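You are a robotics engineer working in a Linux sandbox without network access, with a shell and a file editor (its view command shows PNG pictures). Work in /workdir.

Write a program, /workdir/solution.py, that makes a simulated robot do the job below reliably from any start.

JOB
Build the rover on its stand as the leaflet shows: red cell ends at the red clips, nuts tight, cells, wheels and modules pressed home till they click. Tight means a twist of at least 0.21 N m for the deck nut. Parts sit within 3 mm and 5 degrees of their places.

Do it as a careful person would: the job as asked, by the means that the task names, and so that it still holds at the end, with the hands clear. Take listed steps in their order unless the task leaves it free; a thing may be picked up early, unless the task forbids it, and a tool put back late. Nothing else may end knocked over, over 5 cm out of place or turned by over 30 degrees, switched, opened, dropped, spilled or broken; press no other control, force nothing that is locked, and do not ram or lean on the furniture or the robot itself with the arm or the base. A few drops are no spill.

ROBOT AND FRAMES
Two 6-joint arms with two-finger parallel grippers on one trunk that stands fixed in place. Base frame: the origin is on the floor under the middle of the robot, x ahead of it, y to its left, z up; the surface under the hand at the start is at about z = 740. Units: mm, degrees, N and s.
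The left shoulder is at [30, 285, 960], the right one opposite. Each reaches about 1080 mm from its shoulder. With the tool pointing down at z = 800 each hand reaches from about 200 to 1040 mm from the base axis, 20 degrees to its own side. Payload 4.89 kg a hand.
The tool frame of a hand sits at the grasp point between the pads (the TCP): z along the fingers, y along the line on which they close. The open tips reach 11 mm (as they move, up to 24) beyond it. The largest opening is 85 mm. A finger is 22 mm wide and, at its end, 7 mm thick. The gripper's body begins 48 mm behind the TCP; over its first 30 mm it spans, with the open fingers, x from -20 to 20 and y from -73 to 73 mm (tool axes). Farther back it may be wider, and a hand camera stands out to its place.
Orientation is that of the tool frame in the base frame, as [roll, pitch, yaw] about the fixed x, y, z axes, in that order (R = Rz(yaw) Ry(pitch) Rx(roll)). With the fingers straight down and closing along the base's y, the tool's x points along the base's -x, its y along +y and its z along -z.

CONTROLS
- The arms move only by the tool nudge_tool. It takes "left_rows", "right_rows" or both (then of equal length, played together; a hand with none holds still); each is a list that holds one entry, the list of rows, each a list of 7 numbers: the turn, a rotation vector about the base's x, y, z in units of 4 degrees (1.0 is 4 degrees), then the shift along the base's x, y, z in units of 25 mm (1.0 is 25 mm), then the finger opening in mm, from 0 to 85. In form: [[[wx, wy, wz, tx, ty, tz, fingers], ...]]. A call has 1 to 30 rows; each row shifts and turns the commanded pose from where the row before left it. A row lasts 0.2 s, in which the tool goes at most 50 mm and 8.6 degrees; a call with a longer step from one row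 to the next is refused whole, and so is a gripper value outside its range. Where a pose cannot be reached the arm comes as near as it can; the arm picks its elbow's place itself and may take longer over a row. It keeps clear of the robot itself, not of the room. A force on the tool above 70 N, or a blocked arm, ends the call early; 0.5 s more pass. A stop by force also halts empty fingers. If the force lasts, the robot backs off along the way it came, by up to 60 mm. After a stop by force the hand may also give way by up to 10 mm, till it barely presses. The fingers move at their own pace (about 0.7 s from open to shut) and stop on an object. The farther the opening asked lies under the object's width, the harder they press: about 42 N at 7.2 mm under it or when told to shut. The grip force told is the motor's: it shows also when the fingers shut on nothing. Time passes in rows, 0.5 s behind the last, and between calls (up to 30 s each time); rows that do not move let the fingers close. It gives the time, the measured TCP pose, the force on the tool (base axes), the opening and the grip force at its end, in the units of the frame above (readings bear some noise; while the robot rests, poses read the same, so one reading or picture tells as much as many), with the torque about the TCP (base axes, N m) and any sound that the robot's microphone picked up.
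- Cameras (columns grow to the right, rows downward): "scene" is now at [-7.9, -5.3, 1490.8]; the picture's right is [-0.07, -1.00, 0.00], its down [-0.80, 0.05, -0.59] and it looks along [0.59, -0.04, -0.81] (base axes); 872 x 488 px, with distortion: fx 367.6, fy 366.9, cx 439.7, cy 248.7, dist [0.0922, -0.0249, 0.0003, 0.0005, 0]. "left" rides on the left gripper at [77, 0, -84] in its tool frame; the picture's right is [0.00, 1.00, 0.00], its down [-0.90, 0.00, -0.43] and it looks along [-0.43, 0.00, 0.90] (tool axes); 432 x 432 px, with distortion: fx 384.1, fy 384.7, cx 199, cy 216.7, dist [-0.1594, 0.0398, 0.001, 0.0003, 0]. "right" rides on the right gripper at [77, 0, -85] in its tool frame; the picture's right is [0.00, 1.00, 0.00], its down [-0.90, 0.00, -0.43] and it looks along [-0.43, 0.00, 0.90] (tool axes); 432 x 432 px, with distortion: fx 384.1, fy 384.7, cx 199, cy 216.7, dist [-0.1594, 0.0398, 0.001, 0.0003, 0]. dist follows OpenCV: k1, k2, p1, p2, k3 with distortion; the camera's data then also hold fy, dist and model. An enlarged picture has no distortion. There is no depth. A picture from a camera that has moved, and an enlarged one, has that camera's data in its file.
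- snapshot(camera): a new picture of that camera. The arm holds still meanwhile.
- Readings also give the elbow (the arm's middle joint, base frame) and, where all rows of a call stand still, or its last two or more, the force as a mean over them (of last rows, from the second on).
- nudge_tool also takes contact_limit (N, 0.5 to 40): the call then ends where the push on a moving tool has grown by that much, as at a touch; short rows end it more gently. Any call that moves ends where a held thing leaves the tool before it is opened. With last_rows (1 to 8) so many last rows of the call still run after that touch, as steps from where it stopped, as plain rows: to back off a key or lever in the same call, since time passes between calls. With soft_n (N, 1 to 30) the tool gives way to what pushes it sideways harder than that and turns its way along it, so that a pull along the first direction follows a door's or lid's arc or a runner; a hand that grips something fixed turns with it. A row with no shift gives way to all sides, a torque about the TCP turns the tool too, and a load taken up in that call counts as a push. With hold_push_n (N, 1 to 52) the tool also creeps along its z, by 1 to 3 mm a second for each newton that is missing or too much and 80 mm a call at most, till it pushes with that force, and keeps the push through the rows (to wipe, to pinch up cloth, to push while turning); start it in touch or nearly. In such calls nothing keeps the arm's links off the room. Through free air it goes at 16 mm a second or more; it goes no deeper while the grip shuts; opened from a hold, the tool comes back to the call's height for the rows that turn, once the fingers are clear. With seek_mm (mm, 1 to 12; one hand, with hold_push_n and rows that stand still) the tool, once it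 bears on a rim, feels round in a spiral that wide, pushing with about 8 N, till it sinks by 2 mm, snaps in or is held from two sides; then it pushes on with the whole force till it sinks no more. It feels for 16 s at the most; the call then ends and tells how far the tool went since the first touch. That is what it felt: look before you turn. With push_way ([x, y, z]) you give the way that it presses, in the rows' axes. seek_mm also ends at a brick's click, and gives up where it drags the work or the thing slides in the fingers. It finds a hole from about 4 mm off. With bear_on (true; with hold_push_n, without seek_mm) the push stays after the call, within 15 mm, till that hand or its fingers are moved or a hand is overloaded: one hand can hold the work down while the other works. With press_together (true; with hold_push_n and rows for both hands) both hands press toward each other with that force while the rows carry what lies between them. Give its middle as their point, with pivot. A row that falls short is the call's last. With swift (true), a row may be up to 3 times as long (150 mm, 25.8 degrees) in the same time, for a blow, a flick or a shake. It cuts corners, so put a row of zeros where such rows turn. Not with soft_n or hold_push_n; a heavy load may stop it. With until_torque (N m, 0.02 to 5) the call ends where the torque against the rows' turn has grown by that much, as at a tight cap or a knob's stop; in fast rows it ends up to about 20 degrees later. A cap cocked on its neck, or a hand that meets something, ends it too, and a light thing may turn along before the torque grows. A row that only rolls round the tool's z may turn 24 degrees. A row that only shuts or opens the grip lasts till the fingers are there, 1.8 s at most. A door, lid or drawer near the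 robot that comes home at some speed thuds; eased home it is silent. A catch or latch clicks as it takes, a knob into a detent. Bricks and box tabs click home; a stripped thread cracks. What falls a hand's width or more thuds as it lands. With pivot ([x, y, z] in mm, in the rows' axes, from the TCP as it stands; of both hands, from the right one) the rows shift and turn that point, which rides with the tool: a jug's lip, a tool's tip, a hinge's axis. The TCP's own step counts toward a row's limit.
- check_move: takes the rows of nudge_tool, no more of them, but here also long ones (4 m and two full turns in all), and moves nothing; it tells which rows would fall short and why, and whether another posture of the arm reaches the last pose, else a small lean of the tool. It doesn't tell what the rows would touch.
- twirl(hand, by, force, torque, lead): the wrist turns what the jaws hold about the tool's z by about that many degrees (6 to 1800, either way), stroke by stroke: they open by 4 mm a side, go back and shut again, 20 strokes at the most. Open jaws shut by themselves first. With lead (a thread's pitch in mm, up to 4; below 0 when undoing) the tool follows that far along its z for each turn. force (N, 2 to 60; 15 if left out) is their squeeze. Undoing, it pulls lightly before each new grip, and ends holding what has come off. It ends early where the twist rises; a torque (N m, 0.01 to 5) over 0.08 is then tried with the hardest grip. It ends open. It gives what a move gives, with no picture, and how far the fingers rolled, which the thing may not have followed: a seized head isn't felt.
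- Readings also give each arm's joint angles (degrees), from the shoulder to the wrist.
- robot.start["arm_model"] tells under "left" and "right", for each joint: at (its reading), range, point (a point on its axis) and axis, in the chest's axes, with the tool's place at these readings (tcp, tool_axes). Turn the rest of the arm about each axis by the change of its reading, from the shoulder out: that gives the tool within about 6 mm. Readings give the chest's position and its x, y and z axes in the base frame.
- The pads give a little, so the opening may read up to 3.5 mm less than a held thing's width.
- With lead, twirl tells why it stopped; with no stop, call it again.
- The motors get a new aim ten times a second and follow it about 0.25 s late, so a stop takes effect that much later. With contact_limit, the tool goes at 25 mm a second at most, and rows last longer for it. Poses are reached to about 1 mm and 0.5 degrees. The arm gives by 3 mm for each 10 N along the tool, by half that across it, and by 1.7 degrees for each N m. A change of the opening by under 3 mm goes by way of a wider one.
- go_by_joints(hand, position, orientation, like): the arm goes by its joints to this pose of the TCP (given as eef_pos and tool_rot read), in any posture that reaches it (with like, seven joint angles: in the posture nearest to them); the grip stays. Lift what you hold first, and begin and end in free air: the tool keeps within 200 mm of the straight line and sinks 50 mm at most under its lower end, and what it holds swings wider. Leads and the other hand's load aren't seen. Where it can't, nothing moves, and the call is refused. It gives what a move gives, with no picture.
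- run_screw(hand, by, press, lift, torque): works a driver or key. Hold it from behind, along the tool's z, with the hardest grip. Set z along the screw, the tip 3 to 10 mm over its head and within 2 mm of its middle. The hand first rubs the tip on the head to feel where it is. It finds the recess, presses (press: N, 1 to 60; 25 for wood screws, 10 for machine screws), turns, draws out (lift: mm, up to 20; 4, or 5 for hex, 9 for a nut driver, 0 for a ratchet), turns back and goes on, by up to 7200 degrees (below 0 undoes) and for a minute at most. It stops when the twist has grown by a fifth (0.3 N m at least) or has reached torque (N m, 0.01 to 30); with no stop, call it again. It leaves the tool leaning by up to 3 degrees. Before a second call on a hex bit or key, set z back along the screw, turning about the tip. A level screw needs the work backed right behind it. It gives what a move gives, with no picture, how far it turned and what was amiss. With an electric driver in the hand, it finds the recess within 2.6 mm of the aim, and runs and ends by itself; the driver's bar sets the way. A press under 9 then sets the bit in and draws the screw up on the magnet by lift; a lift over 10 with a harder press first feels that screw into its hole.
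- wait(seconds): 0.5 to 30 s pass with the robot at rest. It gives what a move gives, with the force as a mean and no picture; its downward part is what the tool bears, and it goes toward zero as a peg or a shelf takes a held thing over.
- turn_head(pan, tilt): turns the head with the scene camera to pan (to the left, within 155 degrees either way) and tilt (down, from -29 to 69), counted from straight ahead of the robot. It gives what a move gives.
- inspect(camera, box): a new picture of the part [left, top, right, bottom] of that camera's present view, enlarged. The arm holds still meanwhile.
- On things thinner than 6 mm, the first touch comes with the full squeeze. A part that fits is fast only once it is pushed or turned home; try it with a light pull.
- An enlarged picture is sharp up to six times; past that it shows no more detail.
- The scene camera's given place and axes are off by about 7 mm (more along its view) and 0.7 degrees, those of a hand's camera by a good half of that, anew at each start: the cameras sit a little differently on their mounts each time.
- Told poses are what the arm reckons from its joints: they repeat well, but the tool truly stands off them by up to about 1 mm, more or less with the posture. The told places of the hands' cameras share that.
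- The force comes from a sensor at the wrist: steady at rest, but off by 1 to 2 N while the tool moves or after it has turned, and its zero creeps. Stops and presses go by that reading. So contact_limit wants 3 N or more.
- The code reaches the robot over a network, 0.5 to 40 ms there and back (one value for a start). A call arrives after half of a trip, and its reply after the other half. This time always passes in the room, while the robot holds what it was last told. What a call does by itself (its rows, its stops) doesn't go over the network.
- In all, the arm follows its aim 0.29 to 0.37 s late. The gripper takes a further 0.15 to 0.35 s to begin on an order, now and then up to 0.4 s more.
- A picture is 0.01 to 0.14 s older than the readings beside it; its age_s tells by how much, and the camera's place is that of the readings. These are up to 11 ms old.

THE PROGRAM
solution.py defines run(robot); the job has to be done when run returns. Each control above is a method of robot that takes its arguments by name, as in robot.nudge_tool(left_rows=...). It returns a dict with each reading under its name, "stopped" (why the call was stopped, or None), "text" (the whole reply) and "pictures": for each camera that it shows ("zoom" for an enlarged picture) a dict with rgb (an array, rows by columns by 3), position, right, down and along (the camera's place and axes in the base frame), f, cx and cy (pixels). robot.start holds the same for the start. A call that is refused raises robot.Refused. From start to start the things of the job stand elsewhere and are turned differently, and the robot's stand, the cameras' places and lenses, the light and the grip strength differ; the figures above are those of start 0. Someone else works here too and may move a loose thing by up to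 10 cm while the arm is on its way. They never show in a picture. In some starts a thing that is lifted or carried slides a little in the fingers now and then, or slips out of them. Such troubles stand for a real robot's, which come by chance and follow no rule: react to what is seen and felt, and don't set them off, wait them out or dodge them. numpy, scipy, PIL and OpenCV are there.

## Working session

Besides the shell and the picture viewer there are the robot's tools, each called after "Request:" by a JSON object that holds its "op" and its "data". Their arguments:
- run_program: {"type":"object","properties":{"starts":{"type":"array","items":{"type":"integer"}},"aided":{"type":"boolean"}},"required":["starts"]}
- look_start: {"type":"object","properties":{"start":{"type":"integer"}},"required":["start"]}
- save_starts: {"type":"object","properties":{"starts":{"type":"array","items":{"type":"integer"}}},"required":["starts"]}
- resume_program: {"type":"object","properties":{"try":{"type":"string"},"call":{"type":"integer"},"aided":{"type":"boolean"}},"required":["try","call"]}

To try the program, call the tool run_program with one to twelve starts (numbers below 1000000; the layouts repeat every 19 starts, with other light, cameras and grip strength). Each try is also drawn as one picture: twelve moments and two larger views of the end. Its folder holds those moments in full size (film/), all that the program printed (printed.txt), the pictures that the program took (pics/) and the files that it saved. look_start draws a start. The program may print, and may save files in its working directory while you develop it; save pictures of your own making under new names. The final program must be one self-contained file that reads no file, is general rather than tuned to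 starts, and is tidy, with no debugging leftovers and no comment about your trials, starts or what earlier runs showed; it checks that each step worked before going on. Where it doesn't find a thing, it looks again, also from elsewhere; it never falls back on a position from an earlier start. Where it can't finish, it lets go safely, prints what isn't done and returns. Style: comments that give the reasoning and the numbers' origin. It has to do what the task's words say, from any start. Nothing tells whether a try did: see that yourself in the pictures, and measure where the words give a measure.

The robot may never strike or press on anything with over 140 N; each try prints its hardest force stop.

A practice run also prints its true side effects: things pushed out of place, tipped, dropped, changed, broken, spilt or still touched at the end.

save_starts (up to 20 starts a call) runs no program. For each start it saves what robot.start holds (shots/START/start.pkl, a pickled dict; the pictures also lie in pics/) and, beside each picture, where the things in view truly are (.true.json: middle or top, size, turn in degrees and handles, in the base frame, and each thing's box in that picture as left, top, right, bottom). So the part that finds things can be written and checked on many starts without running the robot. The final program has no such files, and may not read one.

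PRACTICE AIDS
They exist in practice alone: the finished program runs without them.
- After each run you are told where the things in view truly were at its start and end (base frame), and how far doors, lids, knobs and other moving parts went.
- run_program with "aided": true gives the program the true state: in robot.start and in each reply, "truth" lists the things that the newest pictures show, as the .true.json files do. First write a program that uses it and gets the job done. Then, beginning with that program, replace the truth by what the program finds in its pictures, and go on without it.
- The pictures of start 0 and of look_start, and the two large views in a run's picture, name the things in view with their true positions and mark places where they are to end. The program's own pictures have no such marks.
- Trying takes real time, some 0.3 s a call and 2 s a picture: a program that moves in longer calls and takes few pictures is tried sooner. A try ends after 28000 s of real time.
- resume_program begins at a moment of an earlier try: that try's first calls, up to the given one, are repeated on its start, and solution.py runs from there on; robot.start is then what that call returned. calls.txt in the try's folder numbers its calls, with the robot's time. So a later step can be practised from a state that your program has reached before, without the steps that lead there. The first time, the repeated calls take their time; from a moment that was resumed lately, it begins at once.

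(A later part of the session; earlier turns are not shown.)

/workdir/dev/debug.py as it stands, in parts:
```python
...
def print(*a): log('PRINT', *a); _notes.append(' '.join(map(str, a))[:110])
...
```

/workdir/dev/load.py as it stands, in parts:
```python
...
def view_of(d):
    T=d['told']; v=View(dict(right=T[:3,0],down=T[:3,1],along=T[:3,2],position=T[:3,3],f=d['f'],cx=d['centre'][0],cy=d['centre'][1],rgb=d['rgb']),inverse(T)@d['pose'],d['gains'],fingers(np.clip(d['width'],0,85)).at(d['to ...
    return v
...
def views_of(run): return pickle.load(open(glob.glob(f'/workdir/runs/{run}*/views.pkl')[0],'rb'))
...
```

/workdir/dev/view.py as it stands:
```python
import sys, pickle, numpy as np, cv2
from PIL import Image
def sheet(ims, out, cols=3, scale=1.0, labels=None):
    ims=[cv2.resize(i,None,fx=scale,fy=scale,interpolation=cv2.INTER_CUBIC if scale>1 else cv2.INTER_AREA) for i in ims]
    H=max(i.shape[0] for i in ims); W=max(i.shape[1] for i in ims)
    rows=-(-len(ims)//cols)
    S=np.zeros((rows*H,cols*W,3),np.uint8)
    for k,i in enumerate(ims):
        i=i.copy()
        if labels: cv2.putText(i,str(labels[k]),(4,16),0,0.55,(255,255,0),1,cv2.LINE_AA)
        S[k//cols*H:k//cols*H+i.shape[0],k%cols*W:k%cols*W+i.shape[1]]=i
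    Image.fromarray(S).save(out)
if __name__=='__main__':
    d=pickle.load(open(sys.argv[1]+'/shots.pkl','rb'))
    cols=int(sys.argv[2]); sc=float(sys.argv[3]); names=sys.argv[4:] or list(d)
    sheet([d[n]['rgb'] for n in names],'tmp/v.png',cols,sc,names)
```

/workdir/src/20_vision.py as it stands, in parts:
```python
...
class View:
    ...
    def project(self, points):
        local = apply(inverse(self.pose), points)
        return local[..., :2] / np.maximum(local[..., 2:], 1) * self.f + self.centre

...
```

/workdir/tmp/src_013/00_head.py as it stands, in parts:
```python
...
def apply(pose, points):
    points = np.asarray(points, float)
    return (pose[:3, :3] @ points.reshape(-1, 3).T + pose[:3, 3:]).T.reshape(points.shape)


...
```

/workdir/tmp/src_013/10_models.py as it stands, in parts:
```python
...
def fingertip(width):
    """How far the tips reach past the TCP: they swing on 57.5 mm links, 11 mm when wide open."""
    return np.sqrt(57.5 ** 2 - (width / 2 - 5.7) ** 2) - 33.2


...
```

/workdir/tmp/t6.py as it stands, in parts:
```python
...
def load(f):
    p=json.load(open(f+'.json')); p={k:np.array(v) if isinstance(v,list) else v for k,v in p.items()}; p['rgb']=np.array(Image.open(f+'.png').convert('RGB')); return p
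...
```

```bash
cd /workdir && sed -n 290,560p src/60_build.py
```

```text
    def in_the_way(self, place):
        """The loose parts that a part coming to this place would hit, or that a wheel would wall in."""
        swept = sum(place.kind.solid.at(place.short(place.pose, back)) for back in (0, place.travel))
        return [part for part in self.bench.loose if self.laid_out.count(part) < 2
                and gap(swept, part.kind, part.pose) < (20 if place.kind is WHEEL else 2)]

    def make_room(self, kind):
        """No part of this kind can go straight to its place: lay one out, or else one that is in its way."""
        parts = self.bench.parts(kind)
        if self.lay_out(parts + [other for other in self.bench.loose for part in parts
                                 if other.kind is not kind and gap(other.solid(), kind, part.pose) < 35]):
            return
        for part in parts:                              # it may have been seen wrongly from afar
            self.examine(part, np.roll((0, 60, -60, 120, -120), len(self.failed)))
        self.failed.append((None, np.eye(4)))
        raise Trouble(f'there is no way to grasp the {kind.name}')

    # ---- handling

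    def take(self, plan):
        """Look at the part from just above it and grasp it; give the plan as it was carried out."""
        arm, part = plan.arm, plan.part
        self.failed.append((arm, plan.pick))
        if grazing(part.middle() - (plan.hover @ arm.camera)[:3, 3]) and not part.examined:
            self.use(arm)
            if not self.examine(part):
                raise Trouble(f'the {part.kind.name} is not where it was')
        self.use(arm)
        for _ in range(4):
            self.travel(arm, plan.hover, plan.opening)
            view = arm.look()
            if not self.bench.measure(view, part):
                raise Trouble(f'the {part.kind.name} is not where it was')
            for other in list(self.bench.loose):
                if other is not part and gap(other.solid(), part.kind, part.pose) < 45:
                    self.bench.measure(view, other)
            self.bench.search([view])
            plan = Planner(self.bench, part, self.failed[:-1]).plan(plan.place, [arm], hovering=True)
            if not plan:
                raise Trouble(f'the {part.kind.name} cannot be grasped as it lies')
            if turned(plan.hover, arm.pose) < 8 and np.linalg.norm(plan.hover[:3, 3] - arm.pose[:3, 3]) < 12:
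                break
        else:
            self.travel(arm, plan.hover, plan.opening)
        if arm.opening != plan.opening:
            arm.grip(plan.opening)
        arm.trim(plan.hover, 0.4)
        if arm.feel(plan.pick, step=3) and np.linalg.norm(arm.pose[:3, 3] - plan.pick[:3, 3]) > 2:
            raise Trouble(f'something is in the way to the {part.kind.name}')
        # The pads centre the part and square it up; only the other errors of the hand's pose stay.
        hand = twisted(plan.pick, twist_between(plan.pick, arm.pose) * (0, 1, 0, 1, 0, 1))
        arm.grip(plan.width - 10)
        if not plan.fits(arm.width):
            raise Trouble(f'the {part.kind.name} is not in the fingers')
        self.bench.loose.remove(part)
        arm.load, self.held = Part(part.kind, inverse(hand) @ part.pose), plan
        if plan.slide.any():
            arm.line(shifted(arm.pose, plan.slide), 6)
        return plan

    def let_go(self, arm):
        """Open a little and draw the fingers back; give the pose in which the part was left."""
        pose, arm.load = arm.pose @ arm.load.pose, None
        arm.grip(arm.width + PLAY)
        arm.line(backed(arm.pose, HOVER), 8)
        return pose

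    def lay(self, arm, pose):
        """Set the load down with the hand at about that pose; a touch tells the height."""
        self.travel(arm, shifted(pose, 14 * EZ))
        arm.feel(shifted(pose, -3 * EZ), step=1.5)
        part, left = self.held.part, self.let_go(arm)
        sunk = min(0, gap(FLOOR.at(self.bench.rover), part.kind, left))         # the arm gave way by that much
        part.pose, part.examined = shifted(left, -sunk * EZ), False
        self.bench.loose.append(part)
        self.bench.measure(arm.look(), part)

    def sight(self, arm):
        """Measure the load in the fingers and the rover in one picture, so that the camera's errors cancel.

        Give the rover's pose as it is seen.
        """
        view, load, built = arm.look(), arm.load, self.bench.built().at(self.bench.rover)
        kind, taken, shaded = load.kind, arm.pose @ load.pose, view.lenient(0.5)
        shaded.set_mat(MAT.at(self.bench.rover))
        # How deep it sits is known from the grasp far better than one picture can tell.
        spread = stiffness_of(load.pose, kind, (0.5, 2, 0.7, 1.5, 0.7, 0.2))
        best = Part(kind, *settle([shaded], kind, taken, built, spread, (3, 2, 1.5, 1, 0.7, 0.5)))
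        if best.score < LIKELY or np.linalg.norm(best.middle() - apply(taken, kind.middle)) > 1.6 or turned(best.pose, taken) > 3:
            # It has slid: downward most likely, and it may have swivelled between the pads.
            closing, found = arm.pose[:3, 1], [Part(kind, best.pose, 0.85 * best.score)]
            level = frame(arm.pose[:3, 3] + fingertip(arm.width) * arm.pose[:3, 2],
                          np.array([unit(np.cross(closing, EZ)), closing, EZ]).T)
            for drop, swivel in itertools.product((0, 4, 8), (0, -15, 15)):
                guess = frame(-drop * EZ, turn(swivel * EY)) @ inverse(level) @ taken
                spread = stiffness_of(guess, kind, (1, 10, 1, 1, 0.7, 3))
                found.append(Part(kind, *settle([shaded], kind, level @ guess, built, spread, (4, 3, 2, 1.5, 1, 0.7, 0.5))))
            best = max(found, key=lambda part: part.score)
        if best.score < FAINT:
            raise Trouble(f'the {kind.name} is not seen in the fingers')
        load.pose, load.score = inverse(arm.pose) @ best.pose, best.score
        for reach in (4, 16):
            rover = self.bench.follow_rover([view], best.solid(), reach)
            if rover is not None:
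                return rover
        raise Trouble('the rover is not where it was')

    def insert(self, arm, place, put):
        """Bring the load home from just short of its place; give whether it may be let go."""
        def short():
            return (put[:3, 3] - arm.pose[:3, 3]) @ place.way

        arm.trim(place.short(put, place.travel - 2))
        arm.clicked = False
        arm.feel(place.short(put, -1), step=1.2)
        if place.catch:
            if short() > (place.catch if place.kind is NUT else 1.5):
                arm.press(place.way, 8, seek_mm=4)
            return short() < place.catch
        arm.press(place.way, PUSH)
        if not arm.clicked:
            arm.press(place.way, PUSH, seek_mm=4)
            arm.press(place.way, PUSH + 5 * (place.kind is not WHEEL and not arm.clicked))
        return arm.clicked

    def inspect(self, arm, part):
        """Measure a part just fitted; give it as it really sits, in the base frame, and whether that is right."""
        kind, views = part.kind, [arm.look()]
        for again in (True, False):
            self.bench.follow_rover(views[-1:], part.solid().at(self.bench.rover), 4)
            wanted, built = self.bench.rover @ part.pose, self.bench.built().at(self.bench.rover)
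            # Its stud or pocket holds it sideways; what can go wrong is its height and its tilt.
            spread = stiffness_of(part.pose, kind, (5, 5, 2, 0.5, 0.5, 3))
            seen = Part(kind, *settle([view.lenient() for view in views], kind, wanted, built, spread, (5, 4, 2.5, 1.5, 1, 0.7)))
            rise = (apply(seen.pose, kind.skin) - apply(wanted, kind.skin))[:, 2].max()
            right = seen.score > FAINT / 2 and rise < 2.5 + kind.radius / 50
            if right or not again:
                return seen, right
            views += self.peer(apply(wanted, kind.middle), 170, (60, -60, 0))

    def tighten(self, arm, nut):
        """Run the held nut down its stud till it lies on the deck and takes the twist."""
        spot, arm.load = (arm.pose @ arm.load.pose)[:2, 3], None
        arm.grip(arm.width + PLAY)
        # With their tips at the nut's middle, the open fingers pass over the deck's peg and header.
        level = (self.bench.rover @ nut.pose)[2, 3]
        down = frame((*spot, level + fingertip(28)), upright(arm.pose))
        arm.trim(shifted(down, THREAD * EZ))
        for _ in range(3):
            stopped = None
            for _ in range(5):                          # a call does two or three of the thread's six turns
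                left = (arm.pose[2, 3] - down[2, 3] + 1.5) / PITCH * 360
                if not stopped and left > 60:
                    stopped = arm.call('twirl', hand=arm.side, by=min(1800, left), lead=PITCH, torque=TIGHT)['stopped']
            arm.opening = arm.width
            arm.line(backed(arm.pose, HOVER), 8)
            seen, right = self.inspect(arm, nut)
            if right and 'twist' in str(stopped):
                return
            if seen.score < FAINT:
                self.bench.lose(seen)
                raise Trouble('the nut is not on its stud')
            self.use(arm)
            self.travel(arm, shifted(down, EZ * max(0.5, seen.pose[2, 3] - level)), opening=40)
        self.faults.append('a nut is not tight')        # it can't be lifted off again, so go on without it

    def leave(self, arm, part):
        """Let go of a part that does not click, and see that it has gone all the way down."""
        self.let_go(arm)
        if part.kind is MOTOR:
            # One end may have stayed up on the pocket's wall, which a touch shows better than a picture.
            right = self.touch(arm, apply(self.bench.rover @ part.pose, (0, 0, 0)) + 10 * EZ, 9) < 2
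            if right:
                return
            arm.grip(36)
        seen, right = self.inspect(arm, part)
        if part.kind is MOTOR or not right:
            self.bench.loose.append(seen)
            raise Trouble(f'the {part.kind.name} does not sit right')

    def seat(self, plan, place):
        """Fit the load in a place of the rover."""
        arm, kind, target = plan.arm, place.kind, place.pose @ plan.turn
        start = plan.place.short(plan.put, place.travel)
        for _ in range(3):
            # A wheel in front of its shaft would hide the rover, so it is sighted from higher up.
            self.travel(arm, shifted(start, EZ * LOOKOUT * (kind is WHEEL)))
            rover = self.sight(arm)
            there, put = place.at(rover), rover @ target @ inverse(arm.load.pose)
            if turned(put, plan.put) > 5 and Planner(self.bench, plan.part).entry(plan.width, there, put) < 0.5:
                raise Trouble(f'the {kind.name} sits too crooked in the fingers')
            if self.insert(arm, there, put):
                break
            start = there.short(put, place.travel)
            arm.line(start, 4)
        else:
            raise Trouble(f'the {kind.name} does not go home')
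        part = Part(kind, place.pose)
        if kind is NUT:
            self.tighten(arm, part)
        elif place.catch:
            self.leave(arm, part)
        else:
            self.let_go(arm)
        self.bench.fitted.append(part)

    def recover(self):
        """After a mishap: set down what the hand still holds, and draw it back."""
        arm = self.arms[0]
        arm.grip(arm.opening)                           # empty fingers close now
        if arm.load and self.held.fits(arm.width):
            return self.lay(arm, shifted(self.held.pick, self.held.slide))
        if arm.load:
            self.bench.lose(Part(arm.load.kind, arm.pose @ arm.load.pose))
            arm.load = None
        arm.grip(max(arm.opening, arm.width + PLAY))
        if arm.pose[2, 3] < self.bench.rover[2, 3] + 80:
            arm.line(backed(arm.pose, HOVER), 8)

    def mount(self, place):
        """Find a part for this place and fit it, going about it anew after each mishap."""
        kind, self.failed = place.kind, []
        for attempt in range(ATTEMPTS):
            try:
                if attempt:
                    self.recover()
                self.gather(kind)
                if not self.bench.parts(kind):
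                    break
                there = place.at(self.bench.rover)
                plan = self.choose(there)
                first = [part for part in self.in_the_way(there) if not plan or part is not plan.part]
                if plan and plan.cost > AWKWARD and plan.part not in self.laid_out:
                    first.append(plan.part)
                if self.lay_out(first):
                    continue
                if plan:
                    return self.seat(self.take(plan), place)
                self.make_room(kind)
            except Trouble as trouble:
                print(f'{kind.name}: {trouble}')
        raise Trouble(f'no {kind.name} could be fitted')

    def build(self):
        todo = places()
        try:
            self.prepare()
            while todo:
                self.mount(todo[0])
                todo.pop(0)
            print('The rover is built' + ''.join(f', but {fault}' for fault in self.faults) + '.')
        except (Trouble, self.robot.Refused) as trouble:
            print(f'Giving up: {trouble}.  Not done:', ', '.join(place.kind.name for place in todo))
        for step in ([self.recover] if todo and self.bench else []) + [self.raise_hands]:
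            try:
                step()
            except (Trouble, self.robot.Refused) as trouble:
                print(f'While clearing the hands: {trouble}')


def run(robot):
    Builder(robot).build()
```

```bash
cd /workdir && cat dev/debug.py dev/fast.py dev/build.sh dev/lg.sh dev/load.py dev/sub.py; cat tmp/t_fing.py; ls; ls dev
```

```text
# ======================= development hooks (not part of the final program)
import pickle, time, traceback, sys
np.set_printoptions(precision=2, suppress=True, linewidth=200, legacy='1.25')
_B, _views, _t0, _calls, _truth, _print = [None], [], time.time(), [0], [None], print
def log(*a):
    b = _B[0]
    _print(f'[{b.readings["time_s"]:.0f} {time.time()-_t0:.0f}s c{_calls[0]}]', *[round(x, 2) if isinstance(x, float) else x for x in a], flush=True)
_notes = []
def print(*a): log('PRINT', *a); _notes.append(' '.join(map(str, a))[:110])
def fmt(T): return f"{T[:3,3]} r{turn_vector(T[:3,:3])}"
def _extra(reply):
    return ' | '.join(x for x in reply['text'].split('\n') if x and not x.startswith(('left_','right_','chest','head','time_s','left j','right j','truth')))
_call = Arm.call
_goal = [None]
def call(self, control, **kw):
    r = _call(self, control, **kw); e = _extra(r)
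    if e or r['stopped'] or 'hold_push_n' in kw:
        st = 'TOUCH' if 'as much as was asked' in str(r['stopped']) else str(r['stopped']).split('; the commanded')[0]
        off = '' if _goal[0] is None else f'off {self.pose[:3,3] - _goal[0][:3,3]}'
        log('   ', control[:5], *[f'{k[:4]}={v}' for k, v in kw.items() if 'rows' not in k and k not in ('push_way', 'hand')], off, 'F', self.force, 'w', self.width, st, '::', e.replace(str(r['stopped']), '')[:300])
    return r
Arm.call = call
def _snap():
    b = _B[0].bench
    return b and dict(rover=b.rover, leaflet=b.leaflet, loose=[(p.kind.name, p.pose, p.score) for p in b.loose], fitted=[(p.kind.name, p.pose) for p in b.fitted])
def _keep(v, tag, **more):
    _views.append(dict(tag=tag, view=v, before=_snap(), truth=_truth[0], **more)); return v
_look = Arm.look
def look(self):
    return _keep(_look(self), sys._getframe(1).f_code.co_name, side=self.side, tool=self.pose, width=self.width, gains=self.gains, load=self.load and (self.load.kind.name, self.load.pose))
Arm.look = look
_zoom = Builder.zoom
Builder.zoom = lambda self, *a: _keep(_zoom(self, *a), 'scene', gains=self.scene_gains)
def _wrap(cls, name, show):
    f = getattr(cls, name)
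    def g(self, *a, **k):
        pre = show(self, a, None, None); t = time.time()
        r = f(self, *a, **k); show(self, a, (r, time.time() - t), pre); return r
    setattr(cls, name, g)
def _m(self, a, r, pre):
    if r is None: return a[1].pose
    log(f'  v{len(_views)-1} measure', a[1].kind.name, r[0], a[1].score, 'at', apply(inverse(self.rover), a[1].middle()).round(1), 'moved', (a[1].middle() - apply(pre, a[1].kind.middle)).round(1), 'tipped', a[1].tipped())
    _views[-1].setdefault('fits', []).append((a[1].kind.name, a[1].pose))
_wrap(Bench, 'measure', _m)
def _p(self, a, r, pre):
    if r is None: return
    P = r[0]; yaw = lambda T: round(np.degrees(np.arctan2(-T[1,0], -T[0,0])))
    log(f'  plan {self.part.kind.name} {r[1]:.1f}s', P and f'cost {P.cost:.1f} {P.arm.side} w{P.width} o{P.opening} lean {lean(P.pick):.0f}/{lean(P.put):.0f} yaw {yaw(P.pick)}/{yaw(P.put)} mid {apply(inverse(P.pick), self.part.middle()).round(0)} slide {P.slide.round(0)}')
_wrap(Planner, 'plan', _p)
def _s(self, a, r, pre):
    arm = a[0]
    if r is None: return arm.load.pose, self.bench.rover
    k = arm.load.kind
    log(f'  v{len(_views)-1} sight', k.name, 'w', arm.width, 'score', arm.load.score, 'load moved', (apply(arm.load.pose, k.middle) - apply(pre[0], k.middle)).round(2), 'turned', turn_vector(arm.load.pose[:3,:3] @ pre[0][:3,:3].T).round(1), 'rover', twist_between(pre[1], self.bench.rover)[2:5].round(2))
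    _views[-1]['fits'] = [(k.name, arm.pose @ arm.load.pose)]; _views[-1]['rover'] = self.bench.rover
_wrap(Builder, 'sight', _s)
def _i(self, a, r, pre):
    _goal[0] = a[2] if r is None else None
    if r: log('  insert', a[1].kind.name, r[0], 'off', a[0].pose[:3,3] - a[2][:3,3])
_wrap(Builder, 'insert', _i)
def _c(self, a, r, pre):
    if r is None: return
    seen, right = r[0]; t = twist_between(self.bench.rover @ a[1].pose, seen.pose)
    log(f'  v{len(_views)-1} inspect', seen.kind.name, right, seen.score, t.round(1)); _views[-1]['fits'] = [(seen.kind.name, seen.pose)]; _views[-1]['rover'] = self.bench.rover
_wrap(Builder, 'inspect', _c)
_wrap(Builder, 'touch', lambda self, a, r, pre: r and log('  touch rise', r[0]))
_wrap(Builder, 'mount', lambda self, a, r, pre: r or log('====', a[0].kind.name))
_cal = calibrate
def calibrate(*a, **k):
    r = _cal(*a, **k); log('  calibrate', len(a[0]), fmt(r[0]), 'mount', fmt(r[1]), r[2]); return r
def _f(self, a, r, pre):
    if r is None: return len(self.loose)
    missing = [k.name for k in KINDS if self.missing(k)]
    if missing or self.loose[pre:]:
        log(f'  v{len(_views)-1} search {r[1]:.1f}s', *[f'{p.kind.name} {p.score:.2f}{apply(inverse(self.rover), p.middle()).round().astype(int)}' + ('T' if p.tipped() > 45 else '') for p in self.loose[pre:]], 'MISSING', missing)
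        _views[-1].setdefault('fits', []).extend((p.kind.name, p.pose) for p in self.loose[pre:])
_wrap(Bench, 'search', _f)
_init = Builder.__init__
def init(self, robot):
    class Counting:
        def __getattr__(s, name):
            x = getattr(robot, name)
            if not callable(x) or name == 'Refused': return x
            def f(**k):
                _calls[0] += 1; r = x(**k); _truth[0] = r.get('truth'); return r
            return f
    _B[0] = self; _init(self, Counting())
Builder.__init__ = init
_run = run
def run(robot):
    try:
        _run(robot)
        if _B[0].bench: _B[0].zoom(_B[0].bench.rover[:3, 3], (-125, 110), (-90, 90), (-20, 60))
    except Exception: traceback.print_exc(file=sys.stdout); _notes.append(traceback.format_exc()[-300:])
    for d in _views:
        v = d.pop('view'); d.update(rgb=v.raw, told=v.told, pose=v.pose, f=v.f, centre=v.centre)
    pickle.dump(_views, open('views.pkl', 'wb'))
    log('end')
    _print(' ' * 3000); _print(*_notes[-8:], sep='\n')

# dev: no twirling, and go on after a failed part
def _tighten(self, arm, nut): self.let_go(arm)
Builder.tighten = _tighten
_mount = Builder.mount
def _mount2(self, place):
    try: _mount(self, place)
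    except Trouble as t:
        print('FAILED', t)
        try: self.recover()
        except Trouble as t: print('recover failed', t)
Builder.mount = _mount2
#!/bin/sh
cd /workdir
cat src/*.py > solution.py
[ "$1" = final ] || cat dev/debug.py $@ >> solution.py
python3 -c "import ast;ast.parse(open('solution.py').read())"
#!/bin/sh
cat /workdir/runs/$1*/printed.txt | grep -v "^ *$" | sed "s/  */ /g"
import glob, pickle, sys, time, json
sys.path.insert(0,'/workdir/dev')
for f in sorted(glob.glob('/workdir/src/*.py')): exec(compile(open(f).read(), f, 'exec'))
from view import sheet
np.set_printoptions(precision=2, suppress=True, linewidth=170, legacy="1.25")
def overlay(view, solid, others=None, k=2, reach=1.0, alledges=False):
    im = cv2.resize(view.raw, None, fx=k, fy=k, interpolation=cv2.INTER_CUBIC)
    def dot(p,c): cv2.circle(im, tuple(int(round(x*16)) for x in (p+.5)*k-.5), 14, c, -1, cv2.LINE_AA, 4)
    if alledges:
        P,_,_ = solid.edges(view.eye, 3/view.scale(solid.poses[0,:3,3])); px = view.project(P)
        vis = solid.cast(view.eye, view.rays(px))[0] > np.linalg.norm(P-view.eye,axis=1)-.6
        for p in px[vis]: dot(p,(255,255,0))
        return im
    o = Outline(view, solid, reach, others)
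    for p,a in zip(o.pixels,o.agreement()): dot(p, (0,255,0) if a>.3 else (255,0,255))
    return im
def fmt(T): return f"{T[:3,3]} r{turn_vector(T[:3,:3])}"
KIND={k.name:k for k in KINDS}
def log(*a): print(*a)
def view_of(d):
    T=d['told']; v=View(dict(right=T[:3,0],down=T[:3,1],along=T[:3,2],position=T[:3,3],f=d['f'],cx=d['centre'][0],cy=d['centre'][1],rgb=d['rgb']),inverse(T)@d['pose'],d['gains'],fingers(np.clip(d['width'],0,85)).at(d['tool']) if 'tool' in d else None)
    return v
def bench_from(d):
    s=d['before']; b=Bench(s['rover'],s['leaflet']); b.loose=[Part(KIND[n],p,c) for n,p,c in s['loose']]; b.fitted=[Part(KIND[n],p) for n,p in s['fitted']]; return b
def views_of(run): return pickle.load(open(glob.glob(f'/workdir/runs/{run}*/views.pkl')[0],'rb'))
def crop(v,S,c,r,oth=None,size=150):
    px=patch(v,c,r,size/r); im=sample(v.raw,px).copy(); k=(px[0,1,0]-px[0,0,0])
    if S is not None:
        o=Outline(v,S,1,oth)
        for p,a in zip((o.pixels-px[0,0])/k,o.agreement()): cv2.circle(im,tuple(int(x) for x in p.round()),2,(0,255,0) if a>.3 else (255,0,255),-1)
    return im
def sub(p,a,b):
    p='/workdir/src/'+p if '/' not in p else p
    s=open(p).read(); assert s.count(a)==1,(p,a[:80],s.count(a)); open(p,'w').write(s.replace(a,b))
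def between(p,start,end,new):
    p='/workdir/src/'+p if '/' not in p else p
    s=open(p).read(); assert s.count(start)==1,(start,s.count(start)); i=s.index(start); j=s.index(end,i+len(start)); open(p,'w').write(s[:i]+new+s[j:])
exec(open('/workdir/dev/load.py').read())
ims=[]
for run,i in (('014_start49',4),('014_start39',9),('013_start40',14)):
    D=views_of(run); d=D[i]; v=view_of(d); S=fingers(d['width']).only(slice(2)).at(d['tool']); v.hands=None
    im=overlay(v,S,k=4,alledges=True); print(v.size,v.f,d['width'])
    for sgn in (1,-1):
        c=((v.project(apply(d['tool'],(0,sgn*(d['width']/2+3),fingertip(d['width'])-12)))+.5)*4).astype(int)
        ims.append(np.pad(im,((300,300),(300,300),(0,0)))[c[1]+60:c[1]+540,c[0]+100:c[0]+500])
cv2.imwrite('tmp/v.png',np.vstack([np.hstack(ims[0::2]),np.hstack(ims[1::2])])[...,::-1])
benches
dev
pics
runs
shots
solution.py
src
start0
tmp
build.sh
crops.py
debug.py
dims.py
e1.py
e2.py
e3.py
e4.py
fast.py
kin0.py
lg.sh
load.py
rebench.py
show.py
sub.py
survey_only.py
t1.py
t2.py
t_ev.py
t_fake.py
t_measure.py
t_plan.py
t_sight.py
t_survey.py
t_truth.py
t_white.py
tri.py
view.py
x2_lib.py
x_lib.py
```

```bash
cd /workdir && ls runs | tail -32 | tr '\n' ' '; for r in 010_start5 010_start6 010_start12 013_start40 013_start47 013_start52 014_start49 014_start39; do echo "== $r"; dev/lg.sh $r | grep " insert " | sed 's/.*insert //' | awk '{printf "%s; ", $0}' | sed 's/ off / /g; s/True/T/g; s/False/FAIL/g' | cut -c1-1100; echo; done
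```

```text
009_start12 009_start4 009_start5 009_start6 010_start12 010_start4 010_start5 010_start6 011_start19 011_start20 011_start21 011_start22 011_start26 011_start27 011_start28 011_start29 011_start30 011_start33 011_start35 011_start36 012_start32 012_start34 012_start36 012_start37 013_start40 013_start47 013_start52 013_start55 014_start39 014_start45 014_start49 014_start74 == 010_start5
spacer T [-0.27 0.03 0.4 ]; spacer T [-1.96 -0.95 -0.18]; cell T [-0.22 1.01 1.78]; cell T [-0.08 1.01 -0.56]; line sensor T [ 0.19 -0.04 -0.04]; motor T [ 0.2 -1.56 0.35]; motor T [-0.79 -1.52 0.31]; motor T [-0.36 1.22 0.34]; motor T [0.99 2.51 1.39]; motor T [-0.16 -0.49 -0.57]; motor FAIL [-0. -0.76 6.59]; motor FAIL [-2.12 1.2 6. ]; motor T [-0.5 0.38 0.72]; deck T [0.38 0.36 0.25]; nut T [-0.07 -0.16 7.61]; nut T [-0.09 -0.47 7. ]; wheel T [-0.12 -0.1 0.71]; wheel T [-0.95 -0.93 2.08]; wheel T [0.04 0.46 2.02]; wheel T [-0.56 0.92 -0.01]; controller T [0.67 0.26 0.46]; beacon T [0.44 0.39 0.14]; sonar T [-0.46 0.29 -0.08]; 

== 010_start6
spacer T [0.28 0.36 0.74]; spacer T [-2.32 -0.68 0.39]; cell T [-0.15 0.59 -0.3 ]; cell T [-0.31 0.72 2.29]; line sensor T [ 0.17 0.75 -0.69]; motor T [-0.23 -1.19 0.58]; motor T [ 0.81 -0.92 -0.01]; motor T [ 0.4 -0.23 0.96]; motor T [-0.69 2.65 -0.26]; deck T [0.64 0.12 1.21]; nut T [ 0.42 -0.62 7.77]; nut T [ 0.29 -0.51 7.46]; wheel T [ 0.35 -2.03 0.65]; wheel T [-0.27 -1.12 0.19]; wheel T [0.48 0.84 0.27]; wheel T [-0.65 -1.05 0.41]; controller T [-0.25 0.31 0.08]; beacon T [-0.07 -0.18 1.66]; sonar T [-0.3 0.57 0.06]; 

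== 010_start12
spacer T [-0.98 0.94 0.45]; spacer T [0.1 0.55 1.13]; cell T [0.49 0.09 1.36]; cell T [ 0.2 -0.21 0.33]; line sensor T [ 0.01 -0.16 -0.35]; motor T [0.66 0.31 0.55]; motor T [-0.18 -0.17 -0.2 ]; motor T [-0.03 0.9 0.11]; motor T [0.34 0.72 0.14]; deck T [-0.1 0.07 0.56]; nut T [-0.32 0.13 7.72]; nut T [-0.19 -0.05 6.98]; wheel T [0.73 0.09 0.94]; wheel T [-0.44 -0.89 1.06]; wheel T [0.39 3.1 0.59]; wheel FAIL [-1.51 -7.77 0.21]; wheel T [-0.09 1.88 3.53]; controller T [0.26 0.46 1.09]; beacon T [-0.11 0.72 0.32]; sonar T [-0.31 -0.05 -0.27]; 

== 013_start40
spacer T [ 0.03 -0.04 -1.09]; spacer T [ 0.32 -0.32 0.22]; cell T [ 0.18 -0.31 0. ]; cell T [0.04 0.2 0.18]; line sensor T [ 0.38 0. -0.12]; motor T [-1.06 1.58 0.21]; motor T [-0.21 -0.28 1.07]; motor FAIL [-1.17 -1.32 4.78]; motor T [-0.23 -0.19 1.18]; motor T [-1.32 -0.81 0.94]; deck T [0.46 0.21 0.31]; nut T [-0.11 1.46 5.97]; nut T [ 0.17 -0.24 7.06]; wheel T [ 0.18 -0.79 -0.1 ]; wheel T [-0.06 -1.86 -0.3 ]; wheel T [0.47 0.05 1.82]; wheel T [-1.4 2.51 -1.07]; controller T [0.08 0.24 0.01]; beacon T [-0.71 0.04 1.24]; sonar T [ 0.14 0.07 -0.21]; 

== 013_start47
spacer T [ 0.21 -0.25 -1.21]; spacer T [-2. -0.1 -5.97]; cell T [ 0.47 -0.15 0.07]; cell FAIL [-1.13 0.96 4.61]; cell T [-0.26 0.22 1.06]; line sensor T [0.27 0.34 0.03]; motor FAIL [1.11 2.9 5.44]; motor T [ 0.24 -0.09 0.51]; motor T [ 0.25 -0.42 1.7 ]; motor T [0.57 0.35 0.45]; motor T [-1.88 1.61 0.88]; deck T [0.47 0.28 0.03]; nut T [ 0.2 -0.72 7.53]; nut T [-0.18 0.45 7.43]; wheel T [ 0.22 -2.6 0.1 ]; wheel T [-0.8 -1.94 0.3 ]; wheel T [0.82 1.27 1.11]; wheel T [-1.79 2.77 0.16]; controller T [ 0.47 -0.03 0.24]; beacon T [-0.1 0.1 0.19]; sonar T [-0.24 0.22 0.17]; 

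== 013_start52
spacer T [ 0.18 -0.44 -2.07]; spacer T [-0.81 0.17 -2.05]; cell T [ 0.1 -0.17 0.68]; cell T [-0.12 0.75 2.04]; line sensor T [-0.36 0.16 0.28]; motor T [-0.46 -0.01 0.41]; motor T [-0.13 0.68 1.22]; motor FAIL [ 1.07 -2.2 5.03]; motor T [-0.32 0.13 0.83]; motor T [-0.76 -1.98 0.56]; deck T [ 0.02 -0.03 0.99]; nut T [0.96 1.83 6.43]; nut T [ 0.13 -0.32 7.63]; wheel T [ 0.29 -1.36 -0. ]; wheel T [-0.49 -2.93 -0.1 ]; wheel T [-0.06 0.82 0.55]; wheel T [-1.03 1.88 -0.4 ]; controller T [ 0.05 -0.22 -0.11]; beacon T [0.75 0.28 0.42]; sonar T [-0.16 0.3 0.17]; 

== 014_start49
spacer T [ 0.1 -0.62 -2.15]; spacer T [-0.2 0.2 -1.55]; cell FAIL [-0.81 0.91 4.26]; cell T [0.19 0.04 3.21]; cell T [ 0.36 -0.79 4.14]; line sensor T [0.51 0.35 1.3 ]; motor T [-2.22 2.2 2.74]; motor FAIL [-0.91 -0.59 5.38]; motor T [-1.81 -2.13 2.48]; motor T [-0.29 -5.13 3.72]; motor T [ 1.6 -1.16 3.86]; motor T [ 0.33 -0.5 0.58]; motor T [-1.48 0.42 0.46]; deck T [ 0.06 -0.2 0.51]; nut T [ 0.87 -0.29 6.76]; nut T [ 0.38 -0.03 6.6 ]; wheel T [-0.02 -2.28 0.29]; wheel T [-0.22 -2.49 -0.95]; wheel T [0.44 2.02 0.23]; wheel T [-0.08 1.79 0.12]; controller T [0.24 0.2 0.9 ]; beacon T [ 0.8 0.64 -0.35]; sonar T [ 0.32 -0.27 -1.01]; 

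== 014_start39
spacer T [ 0.22 -0.11 -1.74]; spacer T [ 0.24 0.41 -0.96]; cell T [ 0.12 -0.46 0.53]; cell T [0.23 0.67 0.49]; line sensor T [-0.05 -0.02 -0.47]; motor FAIL [-1.93 4.52 5.25]; motor T [-0.4 0.81 0.46]; motor FAIL [0.41 4.43 4.61]; motor FAIL [-3.44 2.84 4.52]; motor FAIL [2.35 9.97 8.62]; motor T [-0.55 3.34 0.63]; motor FAIL [-0.38 -1.08 4.3 ]; motor T [-0.64 -0.89 0.03]; motor T [-0.54 -0.51 3.93]; motor T [-0.8 -0.16 -1.96]; deck T [-0.25 -0.44 0.2 ]; nut T [-0.03 -0.45 7.66]; nut T [-0.06 -0. 7.24]; wheel FAIL [-2.14 0.73 -0.84]; wheel FAIL [-1.85 -0.28 0.37]; wheel FAIL [3.41 3.29 0.14]; wheel FAIL [-1.58 0.67 -0.49]; wheel FAIL [-0.8 0.66 4.35]; wheel FAIL [-1.16 -2.02 6.09]; wheel FAIL [3.17 0.5 3.03]; wheel FAIL [ 3.03 -0.81 2.04]; wheel FAIL [ 3.32 -0.46 2.93]; wheel FAIL [ 2.57 -2.69 -3.76]; wheel FAIL [-3.14 -1.19 3.89]; wheel FAIL [0.79 2.85 5.89]; wheel FAIL [ 2.16 -1.6 -4.52]; wheel FAIL [ 4.11 -4.58 -1.28]; wheel FAIL [ 2.23 -0.4 12.4 ]; wheel FAIL [ 2.35 -1.36 -4.86]; wheel FAIL [ 5.01 -1.22 1.32]; wheel FAIL [ 5.02 -0.26 0.29]; wheel FAIL [ 3.63 -1.59 -3.51]; wheel F
```

```bash
cd /workdir && for r in 013_start40 013_start47 013_start52; do echo "== $r"; dev/lg.sh $r | awk '/==== motor/{p=1} /==== deck/{p=0} p' | grep -E "sight|nudge|insert|rise" | sed 's/\[[0-9]* [0-9]*s c[0-9]*\] //; s/nudge //; s/:: .*//; s/the tool felt.*//' | cut -c1-150; done | head -120
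```

```text
== 013_start40
v29 sight motor w 20.1 score 0.58 load moved [ 0.53 -0.28 0.28] turned [ 0. 1.4 -0.1] rover [-0.1 0.29 -0.33]
cont=4 off [0.04 0.38 5.61] F [-0.3 0. 0.1] w 20.1 TOUCH 
hold=8 seek=4 off [-1.06 1.58 0.21] F [ 1. -0.8 0.9] w 20.1 stopped in row 8 (right hand): it sank and bears again, or is held from two sides 
insert motor True off [-1.06 1.58 0.21]
cont=4 F [-0.3 -0.8 0.4] w 0.0 TOUCH 
touch rise 0.15
v31 sight motor w 20.1 score 0.58 load moved [-0.34 0.13 -0.02] turned [-0.1 0.1 -0.1] rover [ 0.24 -0.56 1.05]
cont=4 off [-0.21 -0.28 1.07] F [0.1 0.5 0.4] w 20.1 TOUCH 
insert motor True off [-0.21 -0.28 1.07]
cont=4 F [ 0.2 0.4 -0.1] w 0.0 TOUCH 
touch rise -0.26
v33 sight motor w 20.1 score 0.53 load moved [0.32 0.02 0.43] turned [ 0.1 2.4 -0.1] rover [ 0.7 0.01 -0.1 ]
cont=4 off [ 0.23 -0.52 9.88] F [ 0. -0.3 0.4] w 20.1 TOUCH 
hold=8 seek=4 off [-1.17 -1.42 4.78] F [0.6 0.3 1. ] w 20.1 stopped in row 8 (right hand): it sank and bears again, or is held from two sides 
insert motor False off [-1.17 -1.32 4.78]
v34 sight motor w 20.1 score 0.51 load moved [ 0.11 -0.19 0.01] turned [ 0.1 0.1 -0.1] rover [-0.25 0.12 -0.37]
cont=4 off [-0.23 -0.19 1.18] F [0.2 0. 0.7] w 20.1 TOUCH 
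insert motor True off [-0.23 -0.19 1.18]
cont=4 F [0.3 0.7 1. ] w 0.0 TOUCH 
touch rise 0.05
v39 sight motor w 20.1 score 0.4 load moved [0.74 0.15 0.33] turned [ 0. 1.7 -0.1] rover [-0.29 0.02 -0.03]
cont=4 off [-0.22 -0.01 5.54] F [ 0.6 -0.5 0.5] w 20.1 TOUCH 
hold=8 seek=4 off [-1.32 -0.81 0.84] F [0.8 0. 0.8] w 20.1 stopped in row 8 (right hand): it sank and bears again, or is held from two sides 
insert motor True off [-1.32 -0.81 0.94]
cont=4 F [0.3 0.6 0.3] w 0.0 TOUCH 
touch rise -0.45
== 013_start47
v34 sight motor w 19.9 score 0.59 load moved [ 0.1 -0.73 0.33] turned [-0. 1.8 -0.2] rover [-0.39 0.6 -0.23]
cont=4 off [0.31 0.2 9.34] F [ 0.2 -0.2 1. ] w 19.9 TOUCH 
hold=8 seek=4 off [1.21 3.1 5.44] F [-1. 0.2 1.8] w 19.9 stopped in row 8 (left hand): it sank and bears again, or is held from two sides 
insert motor False off [1.11 2.9 5.44]
v35 sight motor w 19.9 score 0.59 load moved [0.19 0.23 0.07] turned [-0. 0.3 0.1] rover [ 0.32 -0.3 0.37]
cont=4 off [ 0.24 -0.09 0.51] F [0. 0.4 1.1] w 19.9 TOUCH 
insert motor True off [ 0.24 -0.09 0.51]
cont=4 F [ 0.5 -0.7 0.4] w 0.0 TOUCH 
touch rise -0.36
v37 sight motor w 19.9 score 0.56 load moved [-0.23 -0.15 0.02] turned [ 0. -0.2 -0.5] rover [-0.36 -0.01 0.05]
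cont=4 off [ 0.25 -0.32 10.4 ] F [-0.2 0.1 1.2] w 19.9 TOUCH 
hold=8 seek=4 off [ 0.35 -0.32 1.7 ] F [-1.3 0.1 1.2] w 19.9 stopped in row 8 (left hand): it sank and bears again, or is held from two sides 
insert motor True off [ 0.25 -0.42 1.7 ]
cont=4 F [-0.6 -0.2 0.7] w 0.0 TOUCH 
touch rise -0.24
v39 sight motor w 19.9 score 0.53 load moved [ 0.31 -0.26 0.13] turned [-0. -0.5 0.2] rover [-0.05 0.15 -1.15]
cont=4 off [0.57 0.35 0.45] F [-0.3 -0.2 0.2] w 19.9 TOUCH 
insert motor True off [0.57 0.35 0.45]
cont=4 F [-0.1 0.2 0.5] w 0.0 TOUCH 
touch rise 0.24
v41 sight motor w 19.9 score 0.54 load moved [-0.09 -0.41 0.29] turned [ 0. 1.6 -0.1] rover [ 0.28 -0.04 -0. ]
cont=4 off [-0.28 0.61 9.28] F [0.1 0.3 0.9] w 19.9 TOUCH 
hold=8 seek=4 off [-1.88 1.61 0.78] F [-0.6 -0.8 1.9] w 19.9 stopped in row 8 (right hand): it sank and bears again, or is held from two sides 
insert motor True off [-1.88 1.61 0.88]
cont=4 F [0.5 0.5 0. ] w 0.0 TOUCH 
touch rise -0.25
== 013_start52
v29 sight motor w 20.1 score 0.56 load moved [ 0.22 -0.2 0.17] turned [ 0.1 0.9 -0.2] rover [ 0.03 -1.49 -1.13]
cont=4 off [-0.46 -0.01 0.41] F [0. 0.3 1.2] w 20.1 TOUCH 
insert motor True off [-0.46 -0.01 0.41]
cont=4 F [-0.1 0.6 0.9] w 0.0 TOUCH 
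touch rise -0.0
v31 sight motor w 20.1 score 0.55 load moved [-0.61 0.26 0.01] turned [ 0. 0.2 -0.2] rover [-0.37 0.26 -0.16]
cont=4 off [-0.13 0.68 1.22] F [-0.2 0.3 0.9] w 20.1 TOUCH 
insert motor True off [-0.13 0.68 1.22]
cont=4 F [-0.1 0.1 1. ] w 0.0 TOUCH 
touch rise -0.07
v33 sight motor w 20.1 score 0.53 load moved [-0.4 -0.46 0.11] turned [-0.1 -0.1 0.2] rover [-0.06 0.2 2.54]
cont=4 off [0.77 0.7 9.53] F [0. 0.4 0. ] w 20.1 TOUCH 
hold=8 seek=4 off [ 1.07 -2.1 5.03] F [-1.1 0.8 0.7] w 20.1 stopped in row 8 (right hand): it sank and bears again, or is held from two sides 
insert motor False off [ 1.07 -2.2 5.03]
v34 sight motor w 20.1 score 0.53 load moved [-0.14 -0.32 0.1 ] turned [-0.1 -0. 0.4] rover [ 0.24 0.06 -0.67]
cont=4 off [ 0.38 -0.07 9.73] F [-0.1 0. 0.6] w 20.1 TOUCH 
hold=8 seek=4 off [-0.22 0.13 0.83] F [-0.3 0. 1.1] w 20.1 stopped in row 8 (right hand): it sank and bears again, or is held from two sides 
insert motor True off [-0.32 0.13 0.83]
cont=4 F [-0.4 0.3 0.1] w 0.0 TOUCH 
touch rise 0.44
v36 sight motor w 20.1 score 0.53 load moved [ 0. -0.02 0.19] turned [-0. 1. 0.] rover [-0.03 -0.59 0.09]
cont=4 off [-0.46 0.32 9.36] F [ 0. -0.4 0.7] w 20.1 TOUCH 
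hold=8 seek=4 off [-0.76 -1.98 0.46] F [0.5 0.6 1.9] w 20.1 stopped in row 8 (right hand): it sank and bears again, or is held from two sides 
insert motor True off [-0.76 -1.98 0.56]
cont=4 F [0. 0. 0.6] w 0.0 TOUCH 
touch rise 0.27
```

```bash
cd /workdir && cat > tmp/t_fing2.py <<'EOF'
exec(open('/workdir/dev/load.py').read())
ims=[]
for run in ('013_start40','013_start47','014_start49'):
    D=[d for d in views_of(run) if d['tag']=='calibrate_hand']; side=D[0]['side']; D=[d for d in D if d['side']==side]
    print(run,len(D),[d['width'] for d in D])
    d=D[-1]; v=view_of(d); med=d['rgb']
    row=[]
    for sgn in (-1,1):
        c=v.project(apply(d['tool'],(0,sgn*(d['width']/2+3),fingertip(d['width'])-14))).astype(int)
        im=np.pad(med,((80,80),(80,80),(0,0)))[c[1]+80-45:c[1]+80+65,c[0]+80-45:c[0]+80+45]
        row.append(cv2.resize(np.uint8(255*(im/255.)**0.6),None,fx=4.5,fy=4.5,interpolation=cv2.INTER_CUBIC))
    ims.append(np.vstack(row))
cv2.imwrite('tmp/v.png',np.hstack(ims)[...,::-1])
EOF
OMP_NUM_THREADS=1 python3 tmp/t_fing2.py
```

```text
013_start40 6 [85.3, 85.3, 85.3, 85.3, 85.3, 85.3]
013_start47 5 [85.0, 85.0, 85.0, 85.0, 85.0]
014_start49 5 [85.1, 85.1, 85.1, 85.1, 85.1]
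```

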